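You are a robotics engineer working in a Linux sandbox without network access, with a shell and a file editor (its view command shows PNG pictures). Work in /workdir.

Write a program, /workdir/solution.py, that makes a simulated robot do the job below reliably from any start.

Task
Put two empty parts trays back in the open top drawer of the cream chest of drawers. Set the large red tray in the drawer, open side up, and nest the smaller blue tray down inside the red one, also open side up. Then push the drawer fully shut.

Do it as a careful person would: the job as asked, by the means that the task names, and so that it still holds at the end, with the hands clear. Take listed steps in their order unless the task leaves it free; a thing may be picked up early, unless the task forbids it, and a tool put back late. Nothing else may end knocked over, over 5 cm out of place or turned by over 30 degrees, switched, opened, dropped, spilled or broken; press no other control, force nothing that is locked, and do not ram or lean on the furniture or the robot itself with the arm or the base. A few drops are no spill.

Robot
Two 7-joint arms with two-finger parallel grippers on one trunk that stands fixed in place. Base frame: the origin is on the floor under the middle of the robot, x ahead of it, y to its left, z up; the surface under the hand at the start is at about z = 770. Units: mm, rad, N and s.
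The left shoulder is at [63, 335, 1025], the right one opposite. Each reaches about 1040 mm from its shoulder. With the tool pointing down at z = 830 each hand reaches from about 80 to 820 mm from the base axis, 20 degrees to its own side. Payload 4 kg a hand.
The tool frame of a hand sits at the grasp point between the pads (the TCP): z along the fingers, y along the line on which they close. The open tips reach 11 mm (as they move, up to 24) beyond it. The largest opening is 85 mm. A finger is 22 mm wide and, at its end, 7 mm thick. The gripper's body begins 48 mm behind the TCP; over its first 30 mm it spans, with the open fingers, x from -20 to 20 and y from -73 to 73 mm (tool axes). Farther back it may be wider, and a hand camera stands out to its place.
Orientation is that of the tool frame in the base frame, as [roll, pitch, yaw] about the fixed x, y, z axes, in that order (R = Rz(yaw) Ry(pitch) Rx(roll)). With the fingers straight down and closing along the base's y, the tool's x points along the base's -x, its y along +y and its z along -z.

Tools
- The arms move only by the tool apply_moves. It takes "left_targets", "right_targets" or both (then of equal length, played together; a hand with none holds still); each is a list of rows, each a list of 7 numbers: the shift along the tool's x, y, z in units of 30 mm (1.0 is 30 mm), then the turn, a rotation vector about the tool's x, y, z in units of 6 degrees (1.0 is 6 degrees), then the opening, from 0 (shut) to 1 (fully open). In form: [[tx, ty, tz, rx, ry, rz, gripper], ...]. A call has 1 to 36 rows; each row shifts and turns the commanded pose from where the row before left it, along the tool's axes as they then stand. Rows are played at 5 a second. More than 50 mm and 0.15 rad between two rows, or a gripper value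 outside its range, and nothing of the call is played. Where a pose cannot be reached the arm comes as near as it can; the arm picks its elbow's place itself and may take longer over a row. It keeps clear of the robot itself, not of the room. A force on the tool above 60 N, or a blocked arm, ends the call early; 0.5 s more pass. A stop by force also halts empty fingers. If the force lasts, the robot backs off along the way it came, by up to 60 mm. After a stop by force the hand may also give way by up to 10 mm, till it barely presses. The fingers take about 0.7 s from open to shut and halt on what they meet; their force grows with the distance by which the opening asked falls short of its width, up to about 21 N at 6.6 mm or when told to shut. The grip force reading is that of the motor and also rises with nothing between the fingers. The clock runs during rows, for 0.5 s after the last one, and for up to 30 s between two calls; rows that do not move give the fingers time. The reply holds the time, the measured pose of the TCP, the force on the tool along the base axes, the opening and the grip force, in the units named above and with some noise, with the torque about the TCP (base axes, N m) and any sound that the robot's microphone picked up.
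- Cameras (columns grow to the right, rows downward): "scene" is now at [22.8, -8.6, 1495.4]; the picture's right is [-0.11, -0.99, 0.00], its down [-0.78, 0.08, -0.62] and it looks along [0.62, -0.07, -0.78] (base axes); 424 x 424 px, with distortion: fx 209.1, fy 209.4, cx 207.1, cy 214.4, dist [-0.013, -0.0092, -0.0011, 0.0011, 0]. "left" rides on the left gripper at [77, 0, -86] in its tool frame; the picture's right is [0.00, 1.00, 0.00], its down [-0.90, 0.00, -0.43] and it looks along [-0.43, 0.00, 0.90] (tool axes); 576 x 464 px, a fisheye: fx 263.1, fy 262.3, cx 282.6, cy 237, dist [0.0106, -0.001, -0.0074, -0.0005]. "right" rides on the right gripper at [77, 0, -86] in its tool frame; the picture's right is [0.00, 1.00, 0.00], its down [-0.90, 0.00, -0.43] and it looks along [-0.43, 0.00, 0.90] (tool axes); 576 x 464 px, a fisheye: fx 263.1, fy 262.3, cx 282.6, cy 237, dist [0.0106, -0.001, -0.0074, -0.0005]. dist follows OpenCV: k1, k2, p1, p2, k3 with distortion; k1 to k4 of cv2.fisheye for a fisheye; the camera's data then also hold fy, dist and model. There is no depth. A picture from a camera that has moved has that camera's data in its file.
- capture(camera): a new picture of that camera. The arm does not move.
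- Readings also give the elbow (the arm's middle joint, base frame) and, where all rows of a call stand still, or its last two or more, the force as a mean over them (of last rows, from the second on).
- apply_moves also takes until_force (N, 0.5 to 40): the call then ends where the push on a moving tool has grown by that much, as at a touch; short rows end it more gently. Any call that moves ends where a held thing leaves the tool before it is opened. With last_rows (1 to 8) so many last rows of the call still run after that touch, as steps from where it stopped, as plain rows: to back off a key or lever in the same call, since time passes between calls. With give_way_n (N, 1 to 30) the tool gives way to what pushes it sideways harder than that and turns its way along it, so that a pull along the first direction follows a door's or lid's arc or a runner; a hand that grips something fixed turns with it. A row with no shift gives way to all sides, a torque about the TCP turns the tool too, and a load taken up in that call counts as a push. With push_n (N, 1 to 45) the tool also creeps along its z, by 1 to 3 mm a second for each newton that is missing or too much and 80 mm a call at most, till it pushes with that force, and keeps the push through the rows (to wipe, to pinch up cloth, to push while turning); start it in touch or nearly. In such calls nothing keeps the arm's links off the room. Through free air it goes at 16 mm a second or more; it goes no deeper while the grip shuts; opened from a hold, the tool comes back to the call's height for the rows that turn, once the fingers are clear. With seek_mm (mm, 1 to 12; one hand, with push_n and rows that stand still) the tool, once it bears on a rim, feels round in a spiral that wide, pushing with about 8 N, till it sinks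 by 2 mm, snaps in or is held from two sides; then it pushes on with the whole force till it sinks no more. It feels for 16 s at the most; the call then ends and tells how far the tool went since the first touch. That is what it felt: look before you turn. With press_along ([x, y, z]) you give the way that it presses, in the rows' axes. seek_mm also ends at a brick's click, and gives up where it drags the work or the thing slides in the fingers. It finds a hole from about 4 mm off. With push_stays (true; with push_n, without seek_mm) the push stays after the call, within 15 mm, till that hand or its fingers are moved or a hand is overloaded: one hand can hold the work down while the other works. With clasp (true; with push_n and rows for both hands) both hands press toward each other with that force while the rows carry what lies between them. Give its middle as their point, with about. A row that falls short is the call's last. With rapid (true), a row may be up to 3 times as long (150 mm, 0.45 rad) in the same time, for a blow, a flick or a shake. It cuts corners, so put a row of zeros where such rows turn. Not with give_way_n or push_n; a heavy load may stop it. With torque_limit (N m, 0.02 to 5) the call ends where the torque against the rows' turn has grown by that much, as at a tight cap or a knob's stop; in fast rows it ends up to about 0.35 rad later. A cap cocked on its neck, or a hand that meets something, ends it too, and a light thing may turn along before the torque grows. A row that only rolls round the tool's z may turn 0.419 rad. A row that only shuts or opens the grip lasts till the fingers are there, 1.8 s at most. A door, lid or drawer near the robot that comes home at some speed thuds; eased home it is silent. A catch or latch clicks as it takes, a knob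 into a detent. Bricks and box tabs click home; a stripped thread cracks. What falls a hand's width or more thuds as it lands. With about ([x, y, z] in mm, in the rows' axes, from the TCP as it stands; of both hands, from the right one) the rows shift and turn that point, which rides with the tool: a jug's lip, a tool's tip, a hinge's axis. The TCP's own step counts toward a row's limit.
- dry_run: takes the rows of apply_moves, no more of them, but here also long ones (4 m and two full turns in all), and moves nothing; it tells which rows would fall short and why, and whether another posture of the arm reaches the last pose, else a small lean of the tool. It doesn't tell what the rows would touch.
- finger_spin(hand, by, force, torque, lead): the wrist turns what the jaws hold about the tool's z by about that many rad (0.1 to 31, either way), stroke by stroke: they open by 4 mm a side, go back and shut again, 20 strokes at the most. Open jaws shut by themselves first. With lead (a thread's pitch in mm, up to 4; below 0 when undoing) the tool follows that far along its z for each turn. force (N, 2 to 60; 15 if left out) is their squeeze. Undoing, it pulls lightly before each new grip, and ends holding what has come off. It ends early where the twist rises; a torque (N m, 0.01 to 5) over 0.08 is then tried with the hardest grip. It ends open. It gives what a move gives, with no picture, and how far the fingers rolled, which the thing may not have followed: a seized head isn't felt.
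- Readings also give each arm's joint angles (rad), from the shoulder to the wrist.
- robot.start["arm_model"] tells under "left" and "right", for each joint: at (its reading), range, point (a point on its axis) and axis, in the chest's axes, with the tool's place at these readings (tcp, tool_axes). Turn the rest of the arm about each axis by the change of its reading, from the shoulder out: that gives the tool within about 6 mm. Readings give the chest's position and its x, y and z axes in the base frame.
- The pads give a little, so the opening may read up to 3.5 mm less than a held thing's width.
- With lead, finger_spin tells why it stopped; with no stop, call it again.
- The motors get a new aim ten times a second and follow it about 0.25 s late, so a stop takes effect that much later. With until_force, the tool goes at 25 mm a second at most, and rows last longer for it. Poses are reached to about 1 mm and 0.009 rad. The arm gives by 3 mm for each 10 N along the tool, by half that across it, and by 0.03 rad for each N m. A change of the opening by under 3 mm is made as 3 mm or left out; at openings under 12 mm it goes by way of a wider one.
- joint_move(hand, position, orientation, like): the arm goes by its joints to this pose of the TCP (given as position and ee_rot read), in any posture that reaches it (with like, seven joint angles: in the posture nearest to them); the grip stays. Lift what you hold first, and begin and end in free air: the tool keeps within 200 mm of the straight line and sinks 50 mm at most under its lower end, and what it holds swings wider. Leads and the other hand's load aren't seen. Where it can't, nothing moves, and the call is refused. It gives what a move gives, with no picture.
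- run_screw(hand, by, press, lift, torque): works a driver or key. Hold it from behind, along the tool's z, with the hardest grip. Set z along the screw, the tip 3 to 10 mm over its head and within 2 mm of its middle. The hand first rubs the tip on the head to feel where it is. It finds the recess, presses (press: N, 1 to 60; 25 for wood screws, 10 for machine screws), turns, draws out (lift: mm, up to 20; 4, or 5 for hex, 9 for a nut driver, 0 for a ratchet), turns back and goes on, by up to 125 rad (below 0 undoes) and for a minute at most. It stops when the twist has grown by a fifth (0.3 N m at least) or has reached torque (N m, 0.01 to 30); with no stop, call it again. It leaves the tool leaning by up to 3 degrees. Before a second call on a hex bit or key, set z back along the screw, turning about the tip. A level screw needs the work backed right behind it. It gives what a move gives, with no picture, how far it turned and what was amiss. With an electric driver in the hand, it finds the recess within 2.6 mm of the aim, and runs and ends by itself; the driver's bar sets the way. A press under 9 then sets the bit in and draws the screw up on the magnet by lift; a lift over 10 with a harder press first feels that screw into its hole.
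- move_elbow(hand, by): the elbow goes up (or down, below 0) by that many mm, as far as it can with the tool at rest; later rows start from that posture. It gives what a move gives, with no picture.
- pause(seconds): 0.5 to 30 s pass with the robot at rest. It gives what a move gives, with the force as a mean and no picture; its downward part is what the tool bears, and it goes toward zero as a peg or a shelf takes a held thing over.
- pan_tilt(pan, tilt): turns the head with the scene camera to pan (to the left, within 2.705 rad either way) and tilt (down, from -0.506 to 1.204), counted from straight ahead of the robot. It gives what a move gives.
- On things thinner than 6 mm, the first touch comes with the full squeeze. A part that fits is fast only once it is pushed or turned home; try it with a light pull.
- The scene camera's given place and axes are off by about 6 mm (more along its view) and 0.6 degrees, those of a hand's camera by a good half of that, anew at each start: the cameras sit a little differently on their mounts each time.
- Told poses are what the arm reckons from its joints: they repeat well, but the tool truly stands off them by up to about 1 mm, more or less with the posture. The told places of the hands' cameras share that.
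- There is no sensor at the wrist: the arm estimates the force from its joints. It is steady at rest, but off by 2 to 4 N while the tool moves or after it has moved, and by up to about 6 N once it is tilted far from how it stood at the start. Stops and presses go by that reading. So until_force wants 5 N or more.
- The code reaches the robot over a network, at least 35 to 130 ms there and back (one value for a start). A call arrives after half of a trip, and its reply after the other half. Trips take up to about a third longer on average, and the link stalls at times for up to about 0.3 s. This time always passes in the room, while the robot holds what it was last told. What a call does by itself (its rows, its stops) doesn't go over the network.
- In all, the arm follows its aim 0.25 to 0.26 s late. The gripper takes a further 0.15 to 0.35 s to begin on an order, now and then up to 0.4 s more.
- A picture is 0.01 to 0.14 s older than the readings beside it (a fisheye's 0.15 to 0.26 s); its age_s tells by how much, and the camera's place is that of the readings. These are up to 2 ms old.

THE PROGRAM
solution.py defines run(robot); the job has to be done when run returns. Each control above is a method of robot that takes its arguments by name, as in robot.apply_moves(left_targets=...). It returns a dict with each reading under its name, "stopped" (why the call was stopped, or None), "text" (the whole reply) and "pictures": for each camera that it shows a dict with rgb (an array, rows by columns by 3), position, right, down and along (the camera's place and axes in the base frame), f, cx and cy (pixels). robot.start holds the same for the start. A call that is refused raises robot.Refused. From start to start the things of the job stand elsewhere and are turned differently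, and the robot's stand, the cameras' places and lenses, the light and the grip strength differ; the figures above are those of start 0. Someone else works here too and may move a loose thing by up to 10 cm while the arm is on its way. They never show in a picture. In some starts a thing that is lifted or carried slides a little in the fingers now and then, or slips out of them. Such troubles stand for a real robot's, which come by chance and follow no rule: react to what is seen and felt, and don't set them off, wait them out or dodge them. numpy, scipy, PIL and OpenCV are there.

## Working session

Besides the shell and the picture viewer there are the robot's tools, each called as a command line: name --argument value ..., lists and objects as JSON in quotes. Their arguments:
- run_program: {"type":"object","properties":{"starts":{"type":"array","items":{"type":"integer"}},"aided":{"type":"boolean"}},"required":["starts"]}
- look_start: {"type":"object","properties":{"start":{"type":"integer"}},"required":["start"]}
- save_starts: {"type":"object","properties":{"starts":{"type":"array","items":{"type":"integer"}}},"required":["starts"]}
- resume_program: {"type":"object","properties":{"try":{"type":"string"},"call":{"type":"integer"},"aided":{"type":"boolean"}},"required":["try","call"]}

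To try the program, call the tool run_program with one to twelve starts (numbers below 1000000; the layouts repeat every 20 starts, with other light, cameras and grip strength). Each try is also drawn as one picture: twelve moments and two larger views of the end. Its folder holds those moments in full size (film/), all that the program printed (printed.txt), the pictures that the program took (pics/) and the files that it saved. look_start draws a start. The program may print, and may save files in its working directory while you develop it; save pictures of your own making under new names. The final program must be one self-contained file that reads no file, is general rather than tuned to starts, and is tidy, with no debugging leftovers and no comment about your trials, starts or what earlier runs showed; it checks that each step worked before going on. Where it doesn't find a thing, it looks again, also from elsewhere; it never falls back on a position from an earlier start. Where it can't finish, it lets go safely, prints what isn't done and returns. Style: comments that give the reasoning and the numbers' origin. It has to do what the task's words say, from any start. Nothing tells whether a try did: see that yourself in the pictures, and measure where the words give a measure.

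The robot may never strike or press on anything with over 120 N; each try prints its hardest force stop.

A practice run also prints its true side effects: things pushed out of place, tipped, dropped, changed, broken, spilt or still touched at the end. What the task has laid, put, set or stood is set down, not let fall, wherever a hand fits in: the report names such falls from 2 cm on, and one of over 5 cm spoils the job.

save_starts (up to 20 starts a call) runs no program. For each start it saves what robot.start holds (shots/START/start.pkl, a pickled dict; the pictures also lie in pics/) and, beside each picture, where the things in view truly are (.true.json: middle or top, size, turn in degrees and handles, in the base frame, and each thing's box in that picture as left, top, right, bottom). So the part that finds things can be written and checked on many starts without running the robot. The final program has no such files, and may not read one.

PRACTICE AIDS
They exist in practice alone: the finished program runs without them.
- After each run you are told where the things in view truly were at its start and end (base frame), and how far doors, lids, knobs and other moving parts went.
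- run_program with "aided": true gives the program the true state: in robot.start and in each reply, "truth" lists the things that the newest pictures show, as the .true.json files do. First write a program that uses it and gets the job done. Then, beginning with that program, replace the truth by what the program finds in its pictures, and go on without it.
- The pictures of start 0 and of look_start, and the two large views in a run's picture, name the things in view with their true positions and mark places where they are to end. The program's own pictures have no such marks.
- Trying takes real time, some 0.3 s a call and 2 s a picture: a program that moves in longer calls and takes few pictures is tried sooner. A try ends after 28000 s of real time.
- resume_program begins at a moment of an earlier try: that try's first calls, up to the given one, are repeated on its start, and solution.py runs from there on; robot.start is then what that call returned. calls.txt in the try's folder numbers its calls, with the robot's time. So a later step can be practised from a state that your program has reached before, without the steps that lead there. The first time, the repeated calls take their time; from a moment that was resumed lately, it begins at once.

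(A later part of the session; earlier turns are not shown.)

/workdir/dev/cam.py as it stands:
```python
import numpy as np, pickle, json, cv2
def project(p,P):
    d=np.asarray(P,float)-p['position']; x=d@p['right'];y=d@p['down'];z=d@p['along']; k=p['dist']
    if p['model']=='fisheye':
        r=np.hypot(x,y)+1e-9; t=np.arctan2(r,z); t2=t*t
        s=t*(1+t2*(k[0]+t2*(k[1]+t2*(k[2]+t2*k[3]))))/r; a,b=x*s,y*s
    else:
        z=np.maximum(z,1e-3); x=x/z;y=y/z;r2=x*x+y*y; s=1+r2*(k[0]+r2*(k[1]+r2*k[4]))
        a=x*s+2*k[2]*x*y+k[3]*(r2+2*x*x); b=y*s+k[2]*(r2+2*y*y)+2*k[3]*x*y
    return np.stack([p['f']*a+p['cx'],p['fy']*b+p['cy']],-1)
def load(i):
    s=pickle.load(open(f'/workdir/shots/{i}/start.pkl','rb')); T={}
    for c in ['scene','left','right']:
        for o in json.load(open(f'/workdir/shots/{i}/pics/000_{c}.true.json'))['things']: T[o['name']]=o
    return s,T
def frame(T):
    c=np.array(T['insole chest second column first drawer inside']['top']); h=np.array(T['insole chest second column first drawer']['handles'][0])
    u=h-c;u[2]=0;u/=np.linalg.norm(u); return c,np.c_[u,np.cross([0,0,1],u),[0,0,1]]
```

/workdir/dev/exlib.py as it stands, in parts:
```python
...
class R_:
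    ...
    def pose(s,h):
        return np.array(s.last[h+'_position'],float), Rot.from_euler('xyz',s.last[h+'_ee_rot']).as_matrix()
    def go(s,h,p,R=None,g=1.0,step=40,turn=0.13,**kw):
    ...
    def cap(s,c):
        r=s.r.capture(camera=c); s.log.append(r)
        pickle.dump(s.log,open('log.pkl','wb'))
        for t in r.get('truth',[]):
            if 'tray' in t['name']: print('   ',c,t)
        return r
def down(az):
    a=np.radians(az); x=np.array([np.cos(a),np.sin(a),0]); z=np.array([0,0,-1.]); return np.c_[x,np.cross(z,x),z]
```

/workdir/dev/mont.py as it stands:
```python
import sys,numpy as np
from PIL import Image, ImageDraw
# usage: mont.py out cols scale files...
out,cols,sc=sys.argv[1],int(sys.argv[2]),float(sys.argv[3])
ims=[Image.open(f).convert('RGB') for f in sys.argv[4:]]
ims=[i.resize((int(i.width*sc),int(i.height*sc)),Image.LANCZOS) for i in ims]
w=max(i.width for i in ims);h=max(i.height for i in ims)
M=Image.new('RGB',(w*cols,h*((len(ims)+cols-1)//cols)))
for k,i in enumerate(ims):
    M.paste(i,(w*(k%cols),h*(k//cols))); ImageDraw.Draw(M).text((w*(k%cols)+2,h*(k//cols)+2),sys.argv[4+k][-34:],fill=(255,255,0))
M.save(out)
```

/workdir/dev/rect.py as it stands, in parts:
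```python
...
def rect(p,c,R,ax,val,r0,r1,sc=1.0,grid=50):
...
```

View /workdir/m0.png

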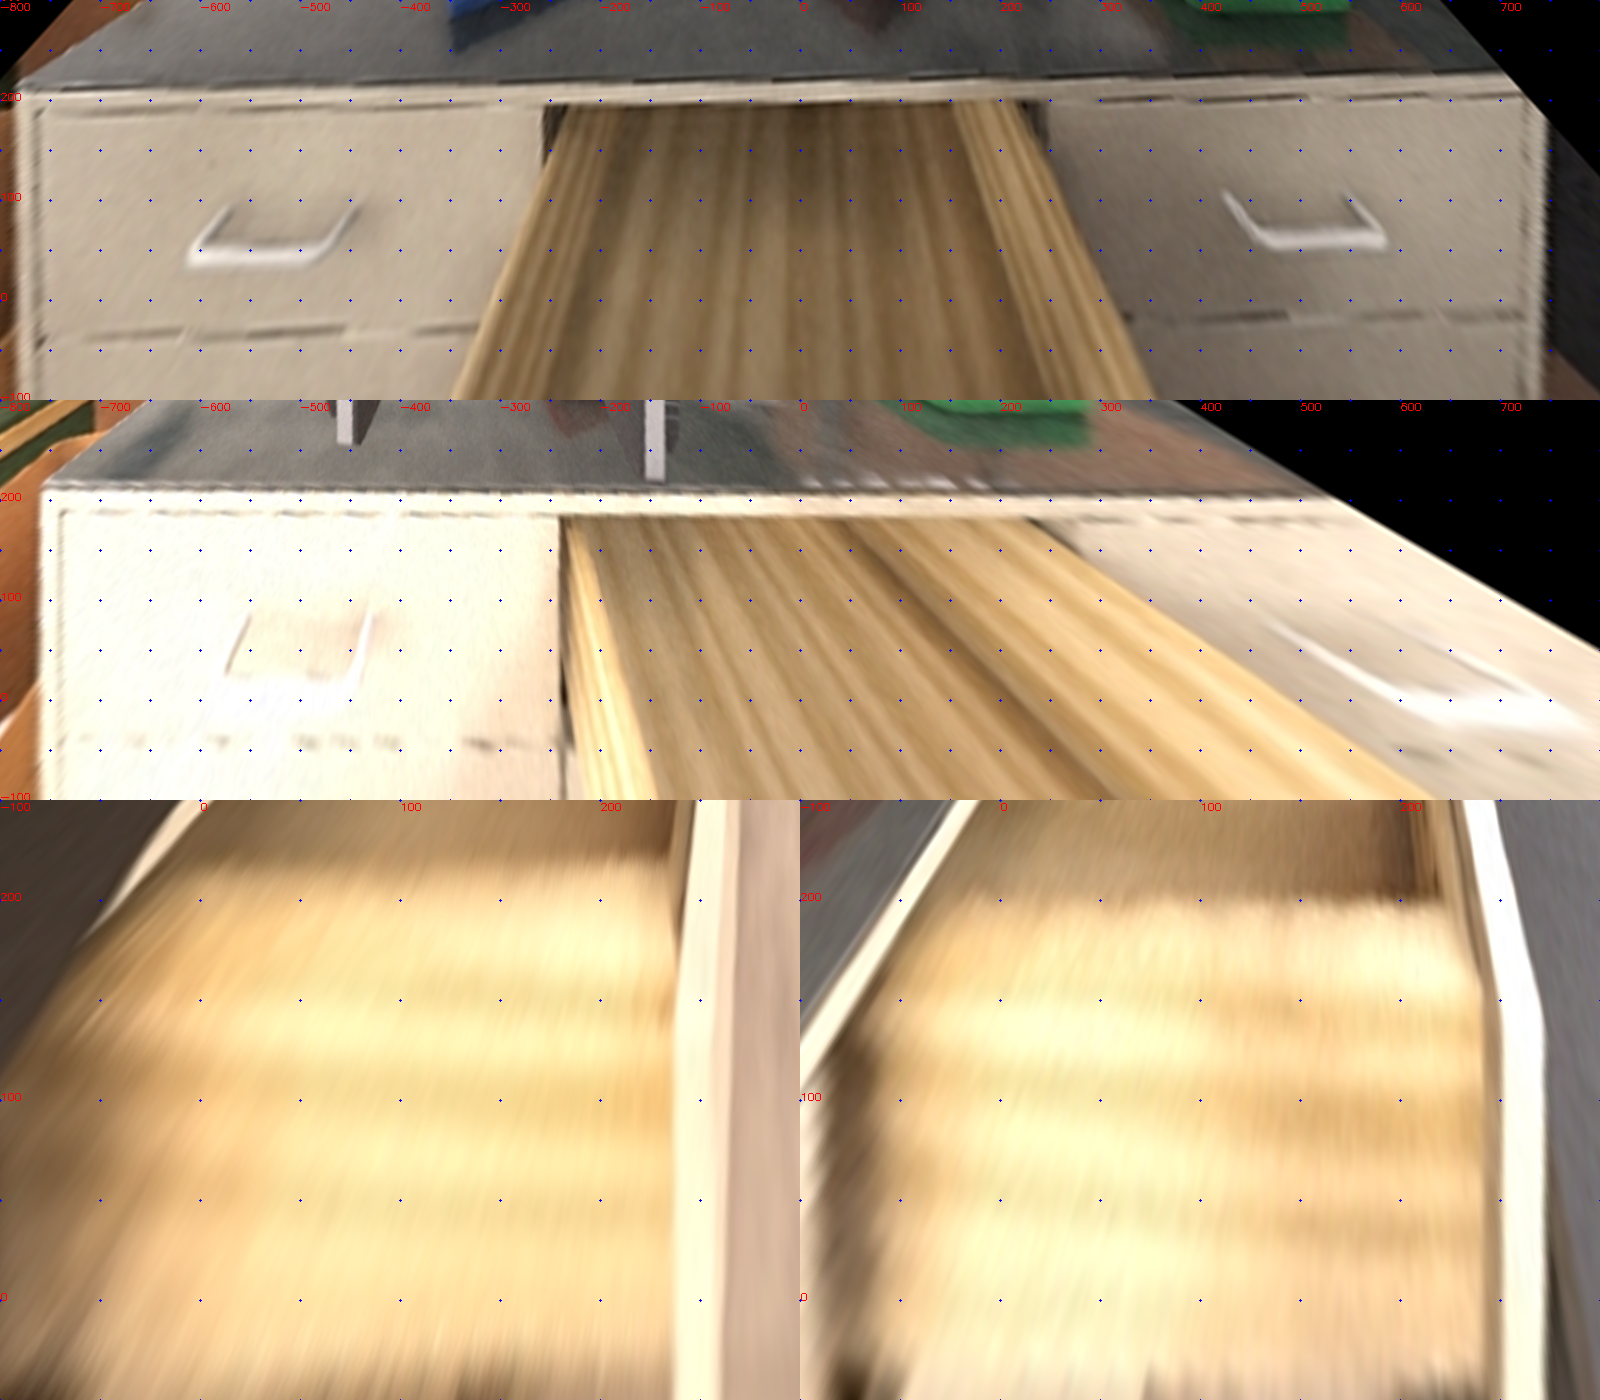

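```bash
cd /workdir; cat dev/exlib.py > solution.py; cat >> solution.py <<'EOF'
def run(robot):
    import builtins
    r=R_(robot)
    T={t['name']:t for t in robot.start['truth']}
    c=np.array(T['insole chest second column first drawer inside']['top']); h=np.array(T['insole chest second column first drawer']['handles'][0])
    u=h-c;u[2]=0;u/=np.linalg.norm(u); F=np.c_[u,np.cross([0,0,1],u),[0,0,1]]
    az=np.degrees(np.arctan2(u[1],u[0]))
    W=lambda *l:c+F@np.array(l,float)
    def rep(n,hd='right'): print('##',n,(F.T@(r.pose(hd)[0]-c)).round(1),r.last[hd+'_wrist_force'],r.last['stopped'],[l for l in r.last['text'].split('\n') if 'sound' in l or 'heard' in l])
    def dr():
        x=r.cap('scene'); print('##',[t.get('now') for t in x['truth'] if 'now' in t])
    r.go('left',[330,480,1250],down(270))
    R=down(az-90)
    r.go('right',W(90,0,400),down(az-45),g=0); r.cap('right')
    r.go('right',W(90,0,400),down(az-180),g=0); r.cap('right')
    # profile of the right hand
    z=np.array([0.,-1,0]);x=np.array([0,0,1.]); RR=np.c_[x,np.cross(z,x),z]@Rot.from_euler('y',25,degrees=True).as_matrix()
    p=W(90,0,400)
    r.last=robot.joint_move(hand='left',position=[p[0]+40,p[1]+170,p[2]+110],orientation=list(Rot.from_matrix(RR).as_euler('xyz')))
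    x=r.cap('left'); x['state']=r.last
    r.go('right',W(90,0,400),down(az-90),g=0); x=r.cap('left'); x['state']=r.last;r.cap('right')
    r.last=robot.joint_move(hand='left',position=[330,480,1250],orientation=list(Rot.from_matrix(down(0)).as_euler('xyz')))
    for n,(a,b,z0,z1) in {'top':(-62,150,265,245),'side':(90,220,235,170),'panel':(248,120,245,215)}.items():
        r.go('right',W(a,b,290),R,g=0); r.go('right',W(a,b,z0),R,g=0); r.go('right',W(a,b,z1),R,g=0,step=2,until_force=6); rep(n); r.go('right',W(a,b,290),R,g=0)
    r.go('right',W(0,0,290),R,g=0);r.go('right',W(-10,0,237),R,g=0); r.go('right',W(-55,0,237),R,g=0,step=2,until_force=6); rep('edge')
    r.go('right',W(0,0,290),R,g=0)
    r.go('right',[330,-480,1250],down(90),g=0)
    # push with the left hand
    def L(lean): return down(az-180)@Rot.from_euler('y',lean,degrees=True).as_matrix()
    r.go('left',W(310,-120,300),L(30),g=0); r.cap('left'); r.cap('scene')
    r.go('left',W(310,-120,180),L(30),g=0); r.cap('left')
    r.go('left',W(250,-120,180),L(30),g=0,step=2); rep('push','left'); dr()
    r.go('left',W(150,-120,180),L(30),g=0,step=12); rep('push','left'); dr()
    r.go('left',W(20,-120,180),L(30),g=0,step=12); rep('push','left'); dr()
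    r.go('left',W(-5,-120,180),L(30),g=0,step=3); rep('push','left'); dr()
    r.go('left',W(-40,-120,180),L(30),g=0,step=2,until_force=20); rep('push','left'); dr(); r.cap('left')
    r.go('left',W(60,-120,200),L(30),g=0); dr()
    r.go('left',W(160,-120,330),L(30),g=0); r.cap('left')
EOF
```

```text
(no output)
```

run_program --starts '[0]' --aided true

```text
start 0: the program crashed; ended at 10 s after 6 calls; force stops 0; side effects: none; picture: runs/003_start0/film.png
truly, at the start (base frame, mm): reject tray middle [746.0, -3.0, 1023.0], turned -159.0 degrees; insole chest second column first drawer inside top [477.0, -185.0, 770.0], turned -176.0 degrees; strap tray middle [782.0, 382.0, 1018.0], turned -22.0 degrees; insole chest second column first drawer middle [449.0, -187.0, 829.0], slid to 300.0 (shut 0.0, open 420.0)
truly, at the end (base frame, mm): reject tray middle [746.0, -3.0, 1023.0], turned -159.0 degrees; insole chest second column first drawer inside top [477.0, -185.0, 770.0], turned -176.0 degrees; strap tray middle [782.0, 382.0, 1018.0], turned -22.0 degrees; insole chest second column first drawer middle [449.0, -187.0, 829.0], slid to 300.0 (shut 0.0, open 420.0)
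truly, parts that move: insole chest second column first drawer slides from 0 (shut) to 420 (open) mm: 300 at the start, 300 to 300 on the way, 300 at the end
left go [ 330.  480. 1250.] err [0.3 0.4 0. ] [-0.11  0.02 -0.01] F [2.5, 0.4, 0.8] [-0.06, 0.52, 0.03] open 85.1 0.0 q [-0.077, 0.03, 0.464, 1.173, -0.016, 1.943, 2.105] t 3.3 []
right go [ 387.3 -192.1 1170. ] err [-0.2  0.1 -0.6] [-0.07  0.06 -0.15] F [-1.7, -0.2, -0.5] [-0.13, -0.23, 0.09] open 0.0 17.1 q [0.41, 0.103, 0.017, 1.354, -0.002, 1.686, 2.04] t 5.1 []
    right {'name': 'reject tray', 'centre': [746.0, -3.0, 1023.0], 'size': [300.0, 200.0, 50.0], 'yaw': -159.0, 'tilt': 0, 'foot_top_z': [998.0, 1048.0]}
    right {'name': 'strap tray', 'centre': [782.0, 382.0, 1018.0], 'size': [250.0, 160.0, 40.0], 'yaw': -22.0, 'tilt': 0, 'foot_top_z': [998.0, 1038.0]}
right go [ 387.3 -192.1 1170. ] err [ 0.   0.3 -0.5] [0.01 0.12 0.26] F [0.0, -1.3, -0.1] [0.12, 0.09, 0.09] open 0.0 16.8 q [0.515, 0.101, 0.14, 1.358, -0.014, 1.686, -0.295] t 9.4 []
    right {'name': 'reject tray', 'centre': [746.0, -3.0, 1023.0], 'size': [300.0, 200.0, 50.0], 'yaw': -159.0, 'tilt': 0, 'foot_top_z': [998.0, 1048.0]}
    right {'name': 'strap tray', 'centre': [782.0, 382.0, 1018.0], 'size': [250.0, 160.0, 40.0], 'yaw': -22.0, 'tilt': 0, 'foot_top_z': [998.0, 1038.0]}
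Traceback (most recent call last):
  File "solution.py", line 52, in run
    r.last=robot.joint_move(hand='left',position=[p[0]+40,p[1]+170,p[2]+110],orientation=list(Rot.from_matrix(RR).as_euler('xyz')))
           ~~~~~~~~~~~~~~~~^^^^^^^^^^^^^^^^^^^^^^^^^^^^^^^^^^^^^^^^^^^^^^^^^^^^^^^^^^^^^^^^^^^^^^^^^^^^^^^^^^^^^^^^^^^^^^^^^^^^^^^^
Refused: it found no way there; nothing moved
```

```bash
cd /workdir; d=$(ls -d runs/* | tail -1); echo $d; grep "##" $d/printed.txt | cut -c1-200; ls $d/pics | grep png | tr '\n' ' '
```

```text
runs/003_start0
000_left.png 000_right.png 000_scene.png 004_right.png 006_right.png 
```

```bash
cd /workdir; python3 - <<'EOF'
s=open('solution.py').read()
s=s.replace("r.last=robot.joint_move(hand='left',position=[p[0]+40,p[1]+170,p[2]+110],orientation=list(Rot.from_matrix(RR).as_euler('xyz')))","r.go('left',[p[0]+40,p[1]+230,p[2]+70],RR)")
s=s.replace("r.last=robot.joint_move(hand='left',position=[330,480,1250],orientation=list(Rot.from_matrix(down(0)).as_euler('xyz')))","r.go('left',[330,480,1250],down(270));r.go('left',[330,480,1250],down(0))")
open('solution.py','w').write(s)
EOF
```

```text
(no output)
```

run_program --starts '[0]' --aided true

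```text
start 0: the program ran to its end; ended at 87 s after 49 calls; force stops 0; side effects: none; picture: runs/004_start0/film.png
truly, at the start (base frame, mm): reject tray middle [746.0, -3.0, 1023.0], turned -159.0 degrees; insole chest second column first drawer inside top [477.0, -185.0, 770.0], turned -176.0 degrees; strap tray middle [782.0, 382.0, 1018.0], turned -22.0 degrees; insole chest second column first drawer middle [449.0, -187.0, 829.0], slid to 300.0 (shut 0.0, open 420.0)
truly, at the end (base frame, mm): reject tray middle [746.0, -3.0, 1023.0], turned -159.0 degrees; strap tray middle [782.0, 382.0, 1018.0], turned -22.0 degrees; insole chest second column first drawer middle [748.0, -164.0, 829.0], slid to -0.0 (shut 0.0, open 420.0)
truly, parts that move: insole chest second column first drawer slides from 0 (shut) to 420 (open) mm: 300 at the start, -0 to 300 on the way, -0 at the end; insole chest third column first drawer slides from 0 (shut) to 420 (open) mm: 0 at the start, 0 to 0 on the way, 0 at the end; insole chest second column second drawer slides from 0 (shut) to 420 (open) mm: 0 at the start, 0 to 0 on the way, 0 at the end
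e': 'reject tray', 'centre': [746.0, -3.0, 1023.0], 'size': [300.0, 200.0, 50.0], 'yaw': -159.0, 'tilt': 0, 'foot_top_z': [998.0, 1048.0]}
    scene {'name': 'strap tray', 'centre': [782.0, 382.0, 1018.0], 'size': [250.0, 160.0, 40.0], 'yaw': -22.0, 'tilt': 0, 'foot_top_z': [998.0, 1038.0]}
## [13.9]
STOP stopped in row 18 (left hand): the force on the tool changed by as much as was asked; the commanded pose now lies on the row's line, as far along as the tool got
left go [507.4 -62.2 950. ] err [-20.4  -1.9   0.9] [0.26 2.64 0.64] F [-2.7, 0.6, 1.1] [-0.04, 0.09, 0.07] open 0.0 17.1 q [0.581, 0.656, -0.637, 1.504, 0.949, 1.098, -1.632] t 82.9 []
## push [ -19.6 -119.7  180.9] [-2.7, 0.6, 1.1] stopped in row 18 (left hand): the force on the tool changed by as much as was asked; the commanded pose now lies on the row's line, as far along as the tool got ['heard: thud']
    scene {'name': 'reject tray', 'centre': [746.0, -3.0, 1023.0], 'size': [300.0, 200.0, 50.0], 'yaw': -159.0, 'tilt': 0, 'foot_top_z': [998.0, 1048.0]}
    scene {'name': 'strap tray', 'centre': [782.0, 382.0, 1018.0], 'size': [250.0, 160.0, 40.0], 'yaw': -22.0, 'tilt': 0, 'foot_top_z': [998.0, 1038.0]}
## [-0.0, 0.0]
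    left {'name': 'reject tray', 'centre': [746.0, -3.0, 1023.0], 'size': [300.0, 200.0, 50.0], 'yaw': -159.0, 'tilt': 0, 'foot_top_z': [998.0, 1048.0]}
    left {'name': 'strap tray', 'centre': [782.0, 382.0, 1018.0], 'size': [250.0, 160.0, 40.0], 'yaw': -22.0, 'tilt': 0, 'foot_top_z': [998.0, 1038.0]}
left go [407.7 -70.1 970. ] err [ 0.4 -0.2 -1.7] [ 0.11 -0.42  0.08] F [2.3, -0.4, -0.7] [0.08, 0.33, 0.12] open 0.0 16.5 q [0.723, 0.55, -0.628, 1.644, 0.955, 1.126, -1.817] t 85.0 []
    scene {'name': 'reject tray', 'centre': [746.0, -3.0, 1023.0], 'size': [300.0, 200.0, 50.0], 'yaw': -159.0, 'tilt': 0, 'foot_top_z': [998.0, 1048.0]}
    scene {'name': 'strap tray', 'centre': [782.0, 382.0, 1018.0], 'size': [250.0, 160.0, 40.0], 'yaw': -22.0, 'tilt': 0, 'foot_top_z': [998.0, 1038.0]}
## [-0.0]
left go [ 308.   -78.1 1100. ] err [-0.8  0.7  0.9] [-0.41 -0.23 -0.39] F [1.5, -0.4, 0.7] [0.16, 0.26, 0.05] open 0.0 16.9 q [0.845, 0.372, -0.74, 1.459, 0.78, 1.47, -1.737] t 86.6 []
    left {'name': 'reject tray', 'centre': [746.0, -3.0, 1023.0], 'size': [300.0, 200.0, 50.0], 'yaw': -159.0, 'tilt': 0, 'foot_top_z': [998.0, 1048.0]}
    left {'name': 'strap tray', 'centre': [782.0, 382.0, 1018.0], 'size': [250.0, 160.0, 40.0], 'yaw': -22.0, 'tilt': 0, 'foot_top_z': [998.0, 1038.0]}
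```

```bash
cd /workdir; d=$(ls -d runs/* | tail -1); echo $d; grep "##" $d/printed.txt | cut -c1-200; ls $d/pics | grep png | tr '\n' ' '
```

```text
runs/004_start0
## top [-62.8 150.1 252.6] [0.7, 0.2, 0.0] stopped in row 9 (right hand): the force on the tool changed by as much as was asked; the commanded pose now lies on the row's line, as far along as the tool
## side [ 88.3 219.9 203.4] [0.7, 0.7, -0.2] stopped in row 19 (right hand): the force on the tool changed by as much as was asked; the commanded pose now lies on the row's line, as far along as the t
## panel [248.1 120.9 222.6] [-0.5, -0.2, -1.3] stopped in row 15 (right hand): the force on the tool changed by as much as was asked; the commanded pose now lies on the row's line, as far along as th
## edge [-27.7   0.4 237.4] [-1.6, -2.1, -0.5] stopped in row 12 (right hand): the force on the tool changed by as much as was asked; the commanded pose now lies on the row's line, as far along as the
## push [ 257.6 -120.7  179.6] [-10.1, 0.6, 2.2] None []
## [276.7]
## push [ 149.2 -120.4  179.3] [-9.2, -0.8, -0.4] None []
## [168.0]
## push [  20.7 -120.6  179.7] [-10.0, -1.6, -2.4] None []
## [39.5]
## push [  -5.1 -120.5  179.6] [-11.1, 0.2, -2.9] None []
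## [13.9]
## push [ -19.6 -119.7  180.9] [-2.7, 0.6, 1.1] stopped in row 18 (left hand): the force on the tool changed by as much as was asked; the commanded pose now lies on the row's line, as far along as the
## [-0.0, 0.0]
## [-0.0]
000_left.png 000_right.png 000_scene.png 003_right.png 006_right.png 008_left.png 011_left.png 012_right.png 039_left.png 040_scene.png 042_left.png 045_scene.png 047_scene.png 049_scene.png 051_scene.png 053_scene.png 054_left.png 056_scene.png 058_left.png 
```

```bash
cd /workdir; cat > dev/t1.py <<'EOF'
import sys; sys.path.insert(0,'/workdir/dev')
from rect import *
from scipy.spatial.transform import Rotation as Rot
L=pickle.load(open('runs/004_start0/log.pkl','rb'))
ims=[]
for x,ax in zip([l for l in L if 'state' in l],'vu'):
    st=x['state']; c=np.array(st['right_position']); R=Rot.from_euler('xyz',st['right_ee_rot']).as_matrix()@np.diag([1,-1,-1])
    print(R.T@(x['pictures']['left']['position']-c))
    ims.append(rect(x['pictures']['left'],c,R,ax,0,(-140,140),(-40,260),2.5,20))
cv2.imwrite('m0.png',np.hstack(ims))
EOF
python3 dev/t1.py; cd runs/004_start0/pics;  python3 /workdir/dev/mont.py /workdir/m1.png 3 0.8 003_right.png 006_right.png 012_right.png 040_scene.png 054_left.png 058_left.png
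```

```text
[ 69.97342483 337.55721656 105.30007298]
[337.32454709 -67.10046816 104.89326528]
```

View /workdir/m0.png

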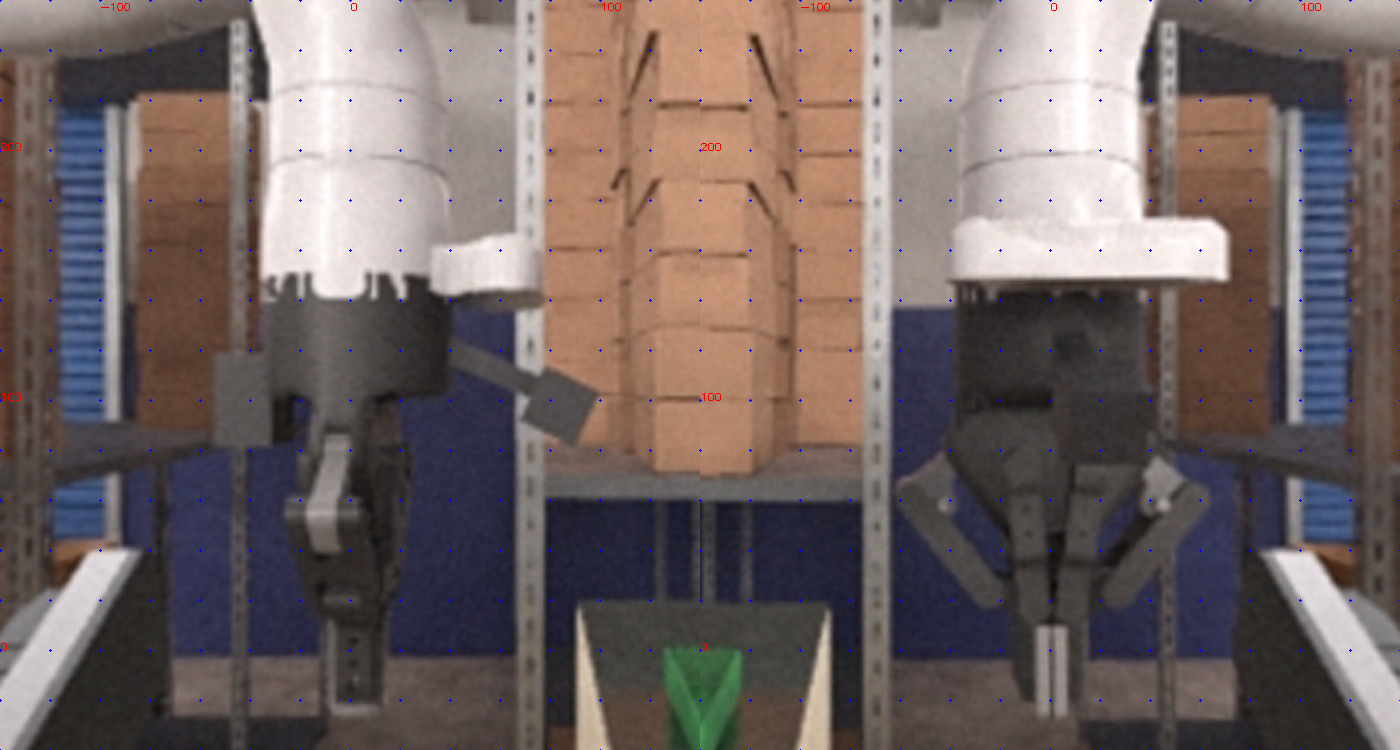

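View /workdir/m1.png

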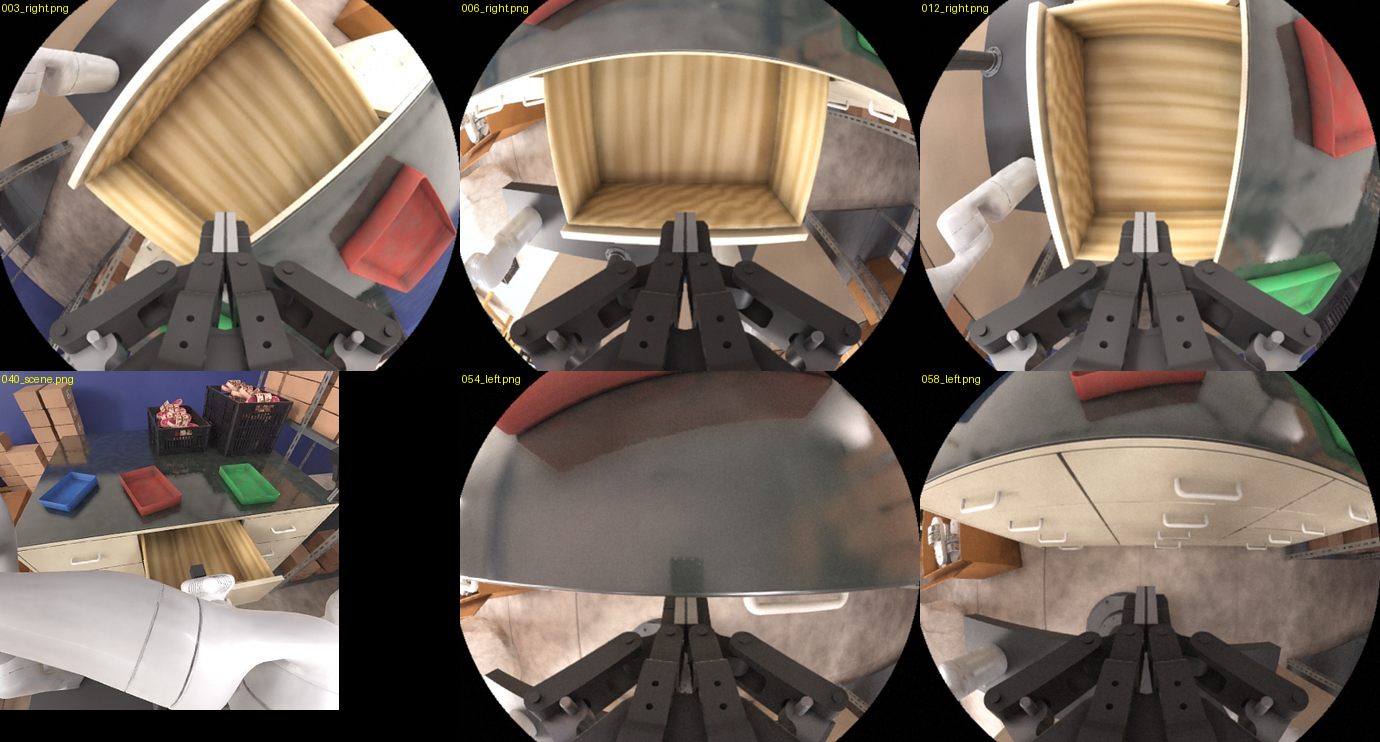

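```bash
cd /workdir; cat > dev/t2.py <<'EOF'
import sys; sys.path.insert(0,'/workdir/dev')
from cam import *
def ch(rgb):
    r,g,b=cv2.GaussianBlur(rgb.astype(np.float32),(0,0),0.6).transpose(2,0,1)
    red=(np.minimum(r-1.6*g+0.6*b,r-b))/(r+40); blue=np.minimum(b-r,3*(g-r)); blue=np.minimum(blue,3*(b-g))/(b+40); wood=np.minimum(r-b,2*(g-b))/(r+40)
    return red,blue,wood
rows=[]
for i,c in [(7,'scene'),(19,'scene'),(15,'scene'),(17,'scene')]:
    s,T=load(i); rgb=s['pictures'][c]['rgb'][:330]
    rows.append(np.vstack([cv2.applyColorMap((np.clip(x/0.6,0,1)*255).astype(np.uint8),cv2.COLORMAP_JET) for x in ch(rgb)]))
cv2.imwrite('m0.png',np.hstack(rows))
for i in range(20):
    s,T=load(i); o=[]
    for c in ['scene','left','right']:
        p=s['pictures'][c]; C=ch(p['rgb'])
        for k in range(2):
            m=cv2.erode((C[k]>0.22).astype(np.uint8),np.ones((5,5)))>0
            o.append('%s'%(np.percentile(C[k][m],[5,50])*100).astype(int) if m.sum()>100 else '[     ]')
    print(i,*o)
EOF
python3 dev/t2.py
```

```text
0 [33 38] [31 40] [34 40] [34 43] [32 38] [31 37]
1 [31 37] [32 40] [31 37] [38 49] [31 37] [     ]
2 [32 37] [29 40] [32 38] [28 40] [32 39] [31 39]
3 [33 38] [29 42] [31 37] [27 40] [32 38] [27 42]
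4 [31 37] [31 42] [29 36] [30 41] [32 38] [29 39]
5 [31 36] [29 39] [32 37] [35 45] [29 34] [27 39]
6 [30 34] [37 46] [32 37] [32 45] [32 36] [28 47]
7 [27 32] [33 43] [31 37] [33 44] [31 36] [32 43]
8 [30 35] [35 42] [30 36] [33 43] [30 35] [44 48]
9 [32 37] [29 37] [28 33] [31 41] [30 36] [30 41]
10 [32 38] [35 44] [34 41] [29 43] [35 41] [     ]
11 [30 35] [34 42] [     ] [28 37] [32 39] [     ]
12 [30 35] [36 47] [30 34] [32 43] [33 36] [38 46]
13 [33 38] [     ] [31 37] [26 39] [32 37] [30 39]
14 [32 38] [30 37] [33 38] [39 46] [33 39] [26 31]
15 [30 36] [29 38] [31 37] [30 41] [33 38] [29 38]
16 [31 37] [30 39] [31 38] [30 42] [31 38] [34 44]
17 [30 35] [30 46] [29 34] [27 50] [30 36] [25 43]
18 [31 35] [32 44] [31 37] [35 46] [32 37] [33 44]
19 [33 39] [32 43] [29 34] [25 40] [33 39] [30 41]
```

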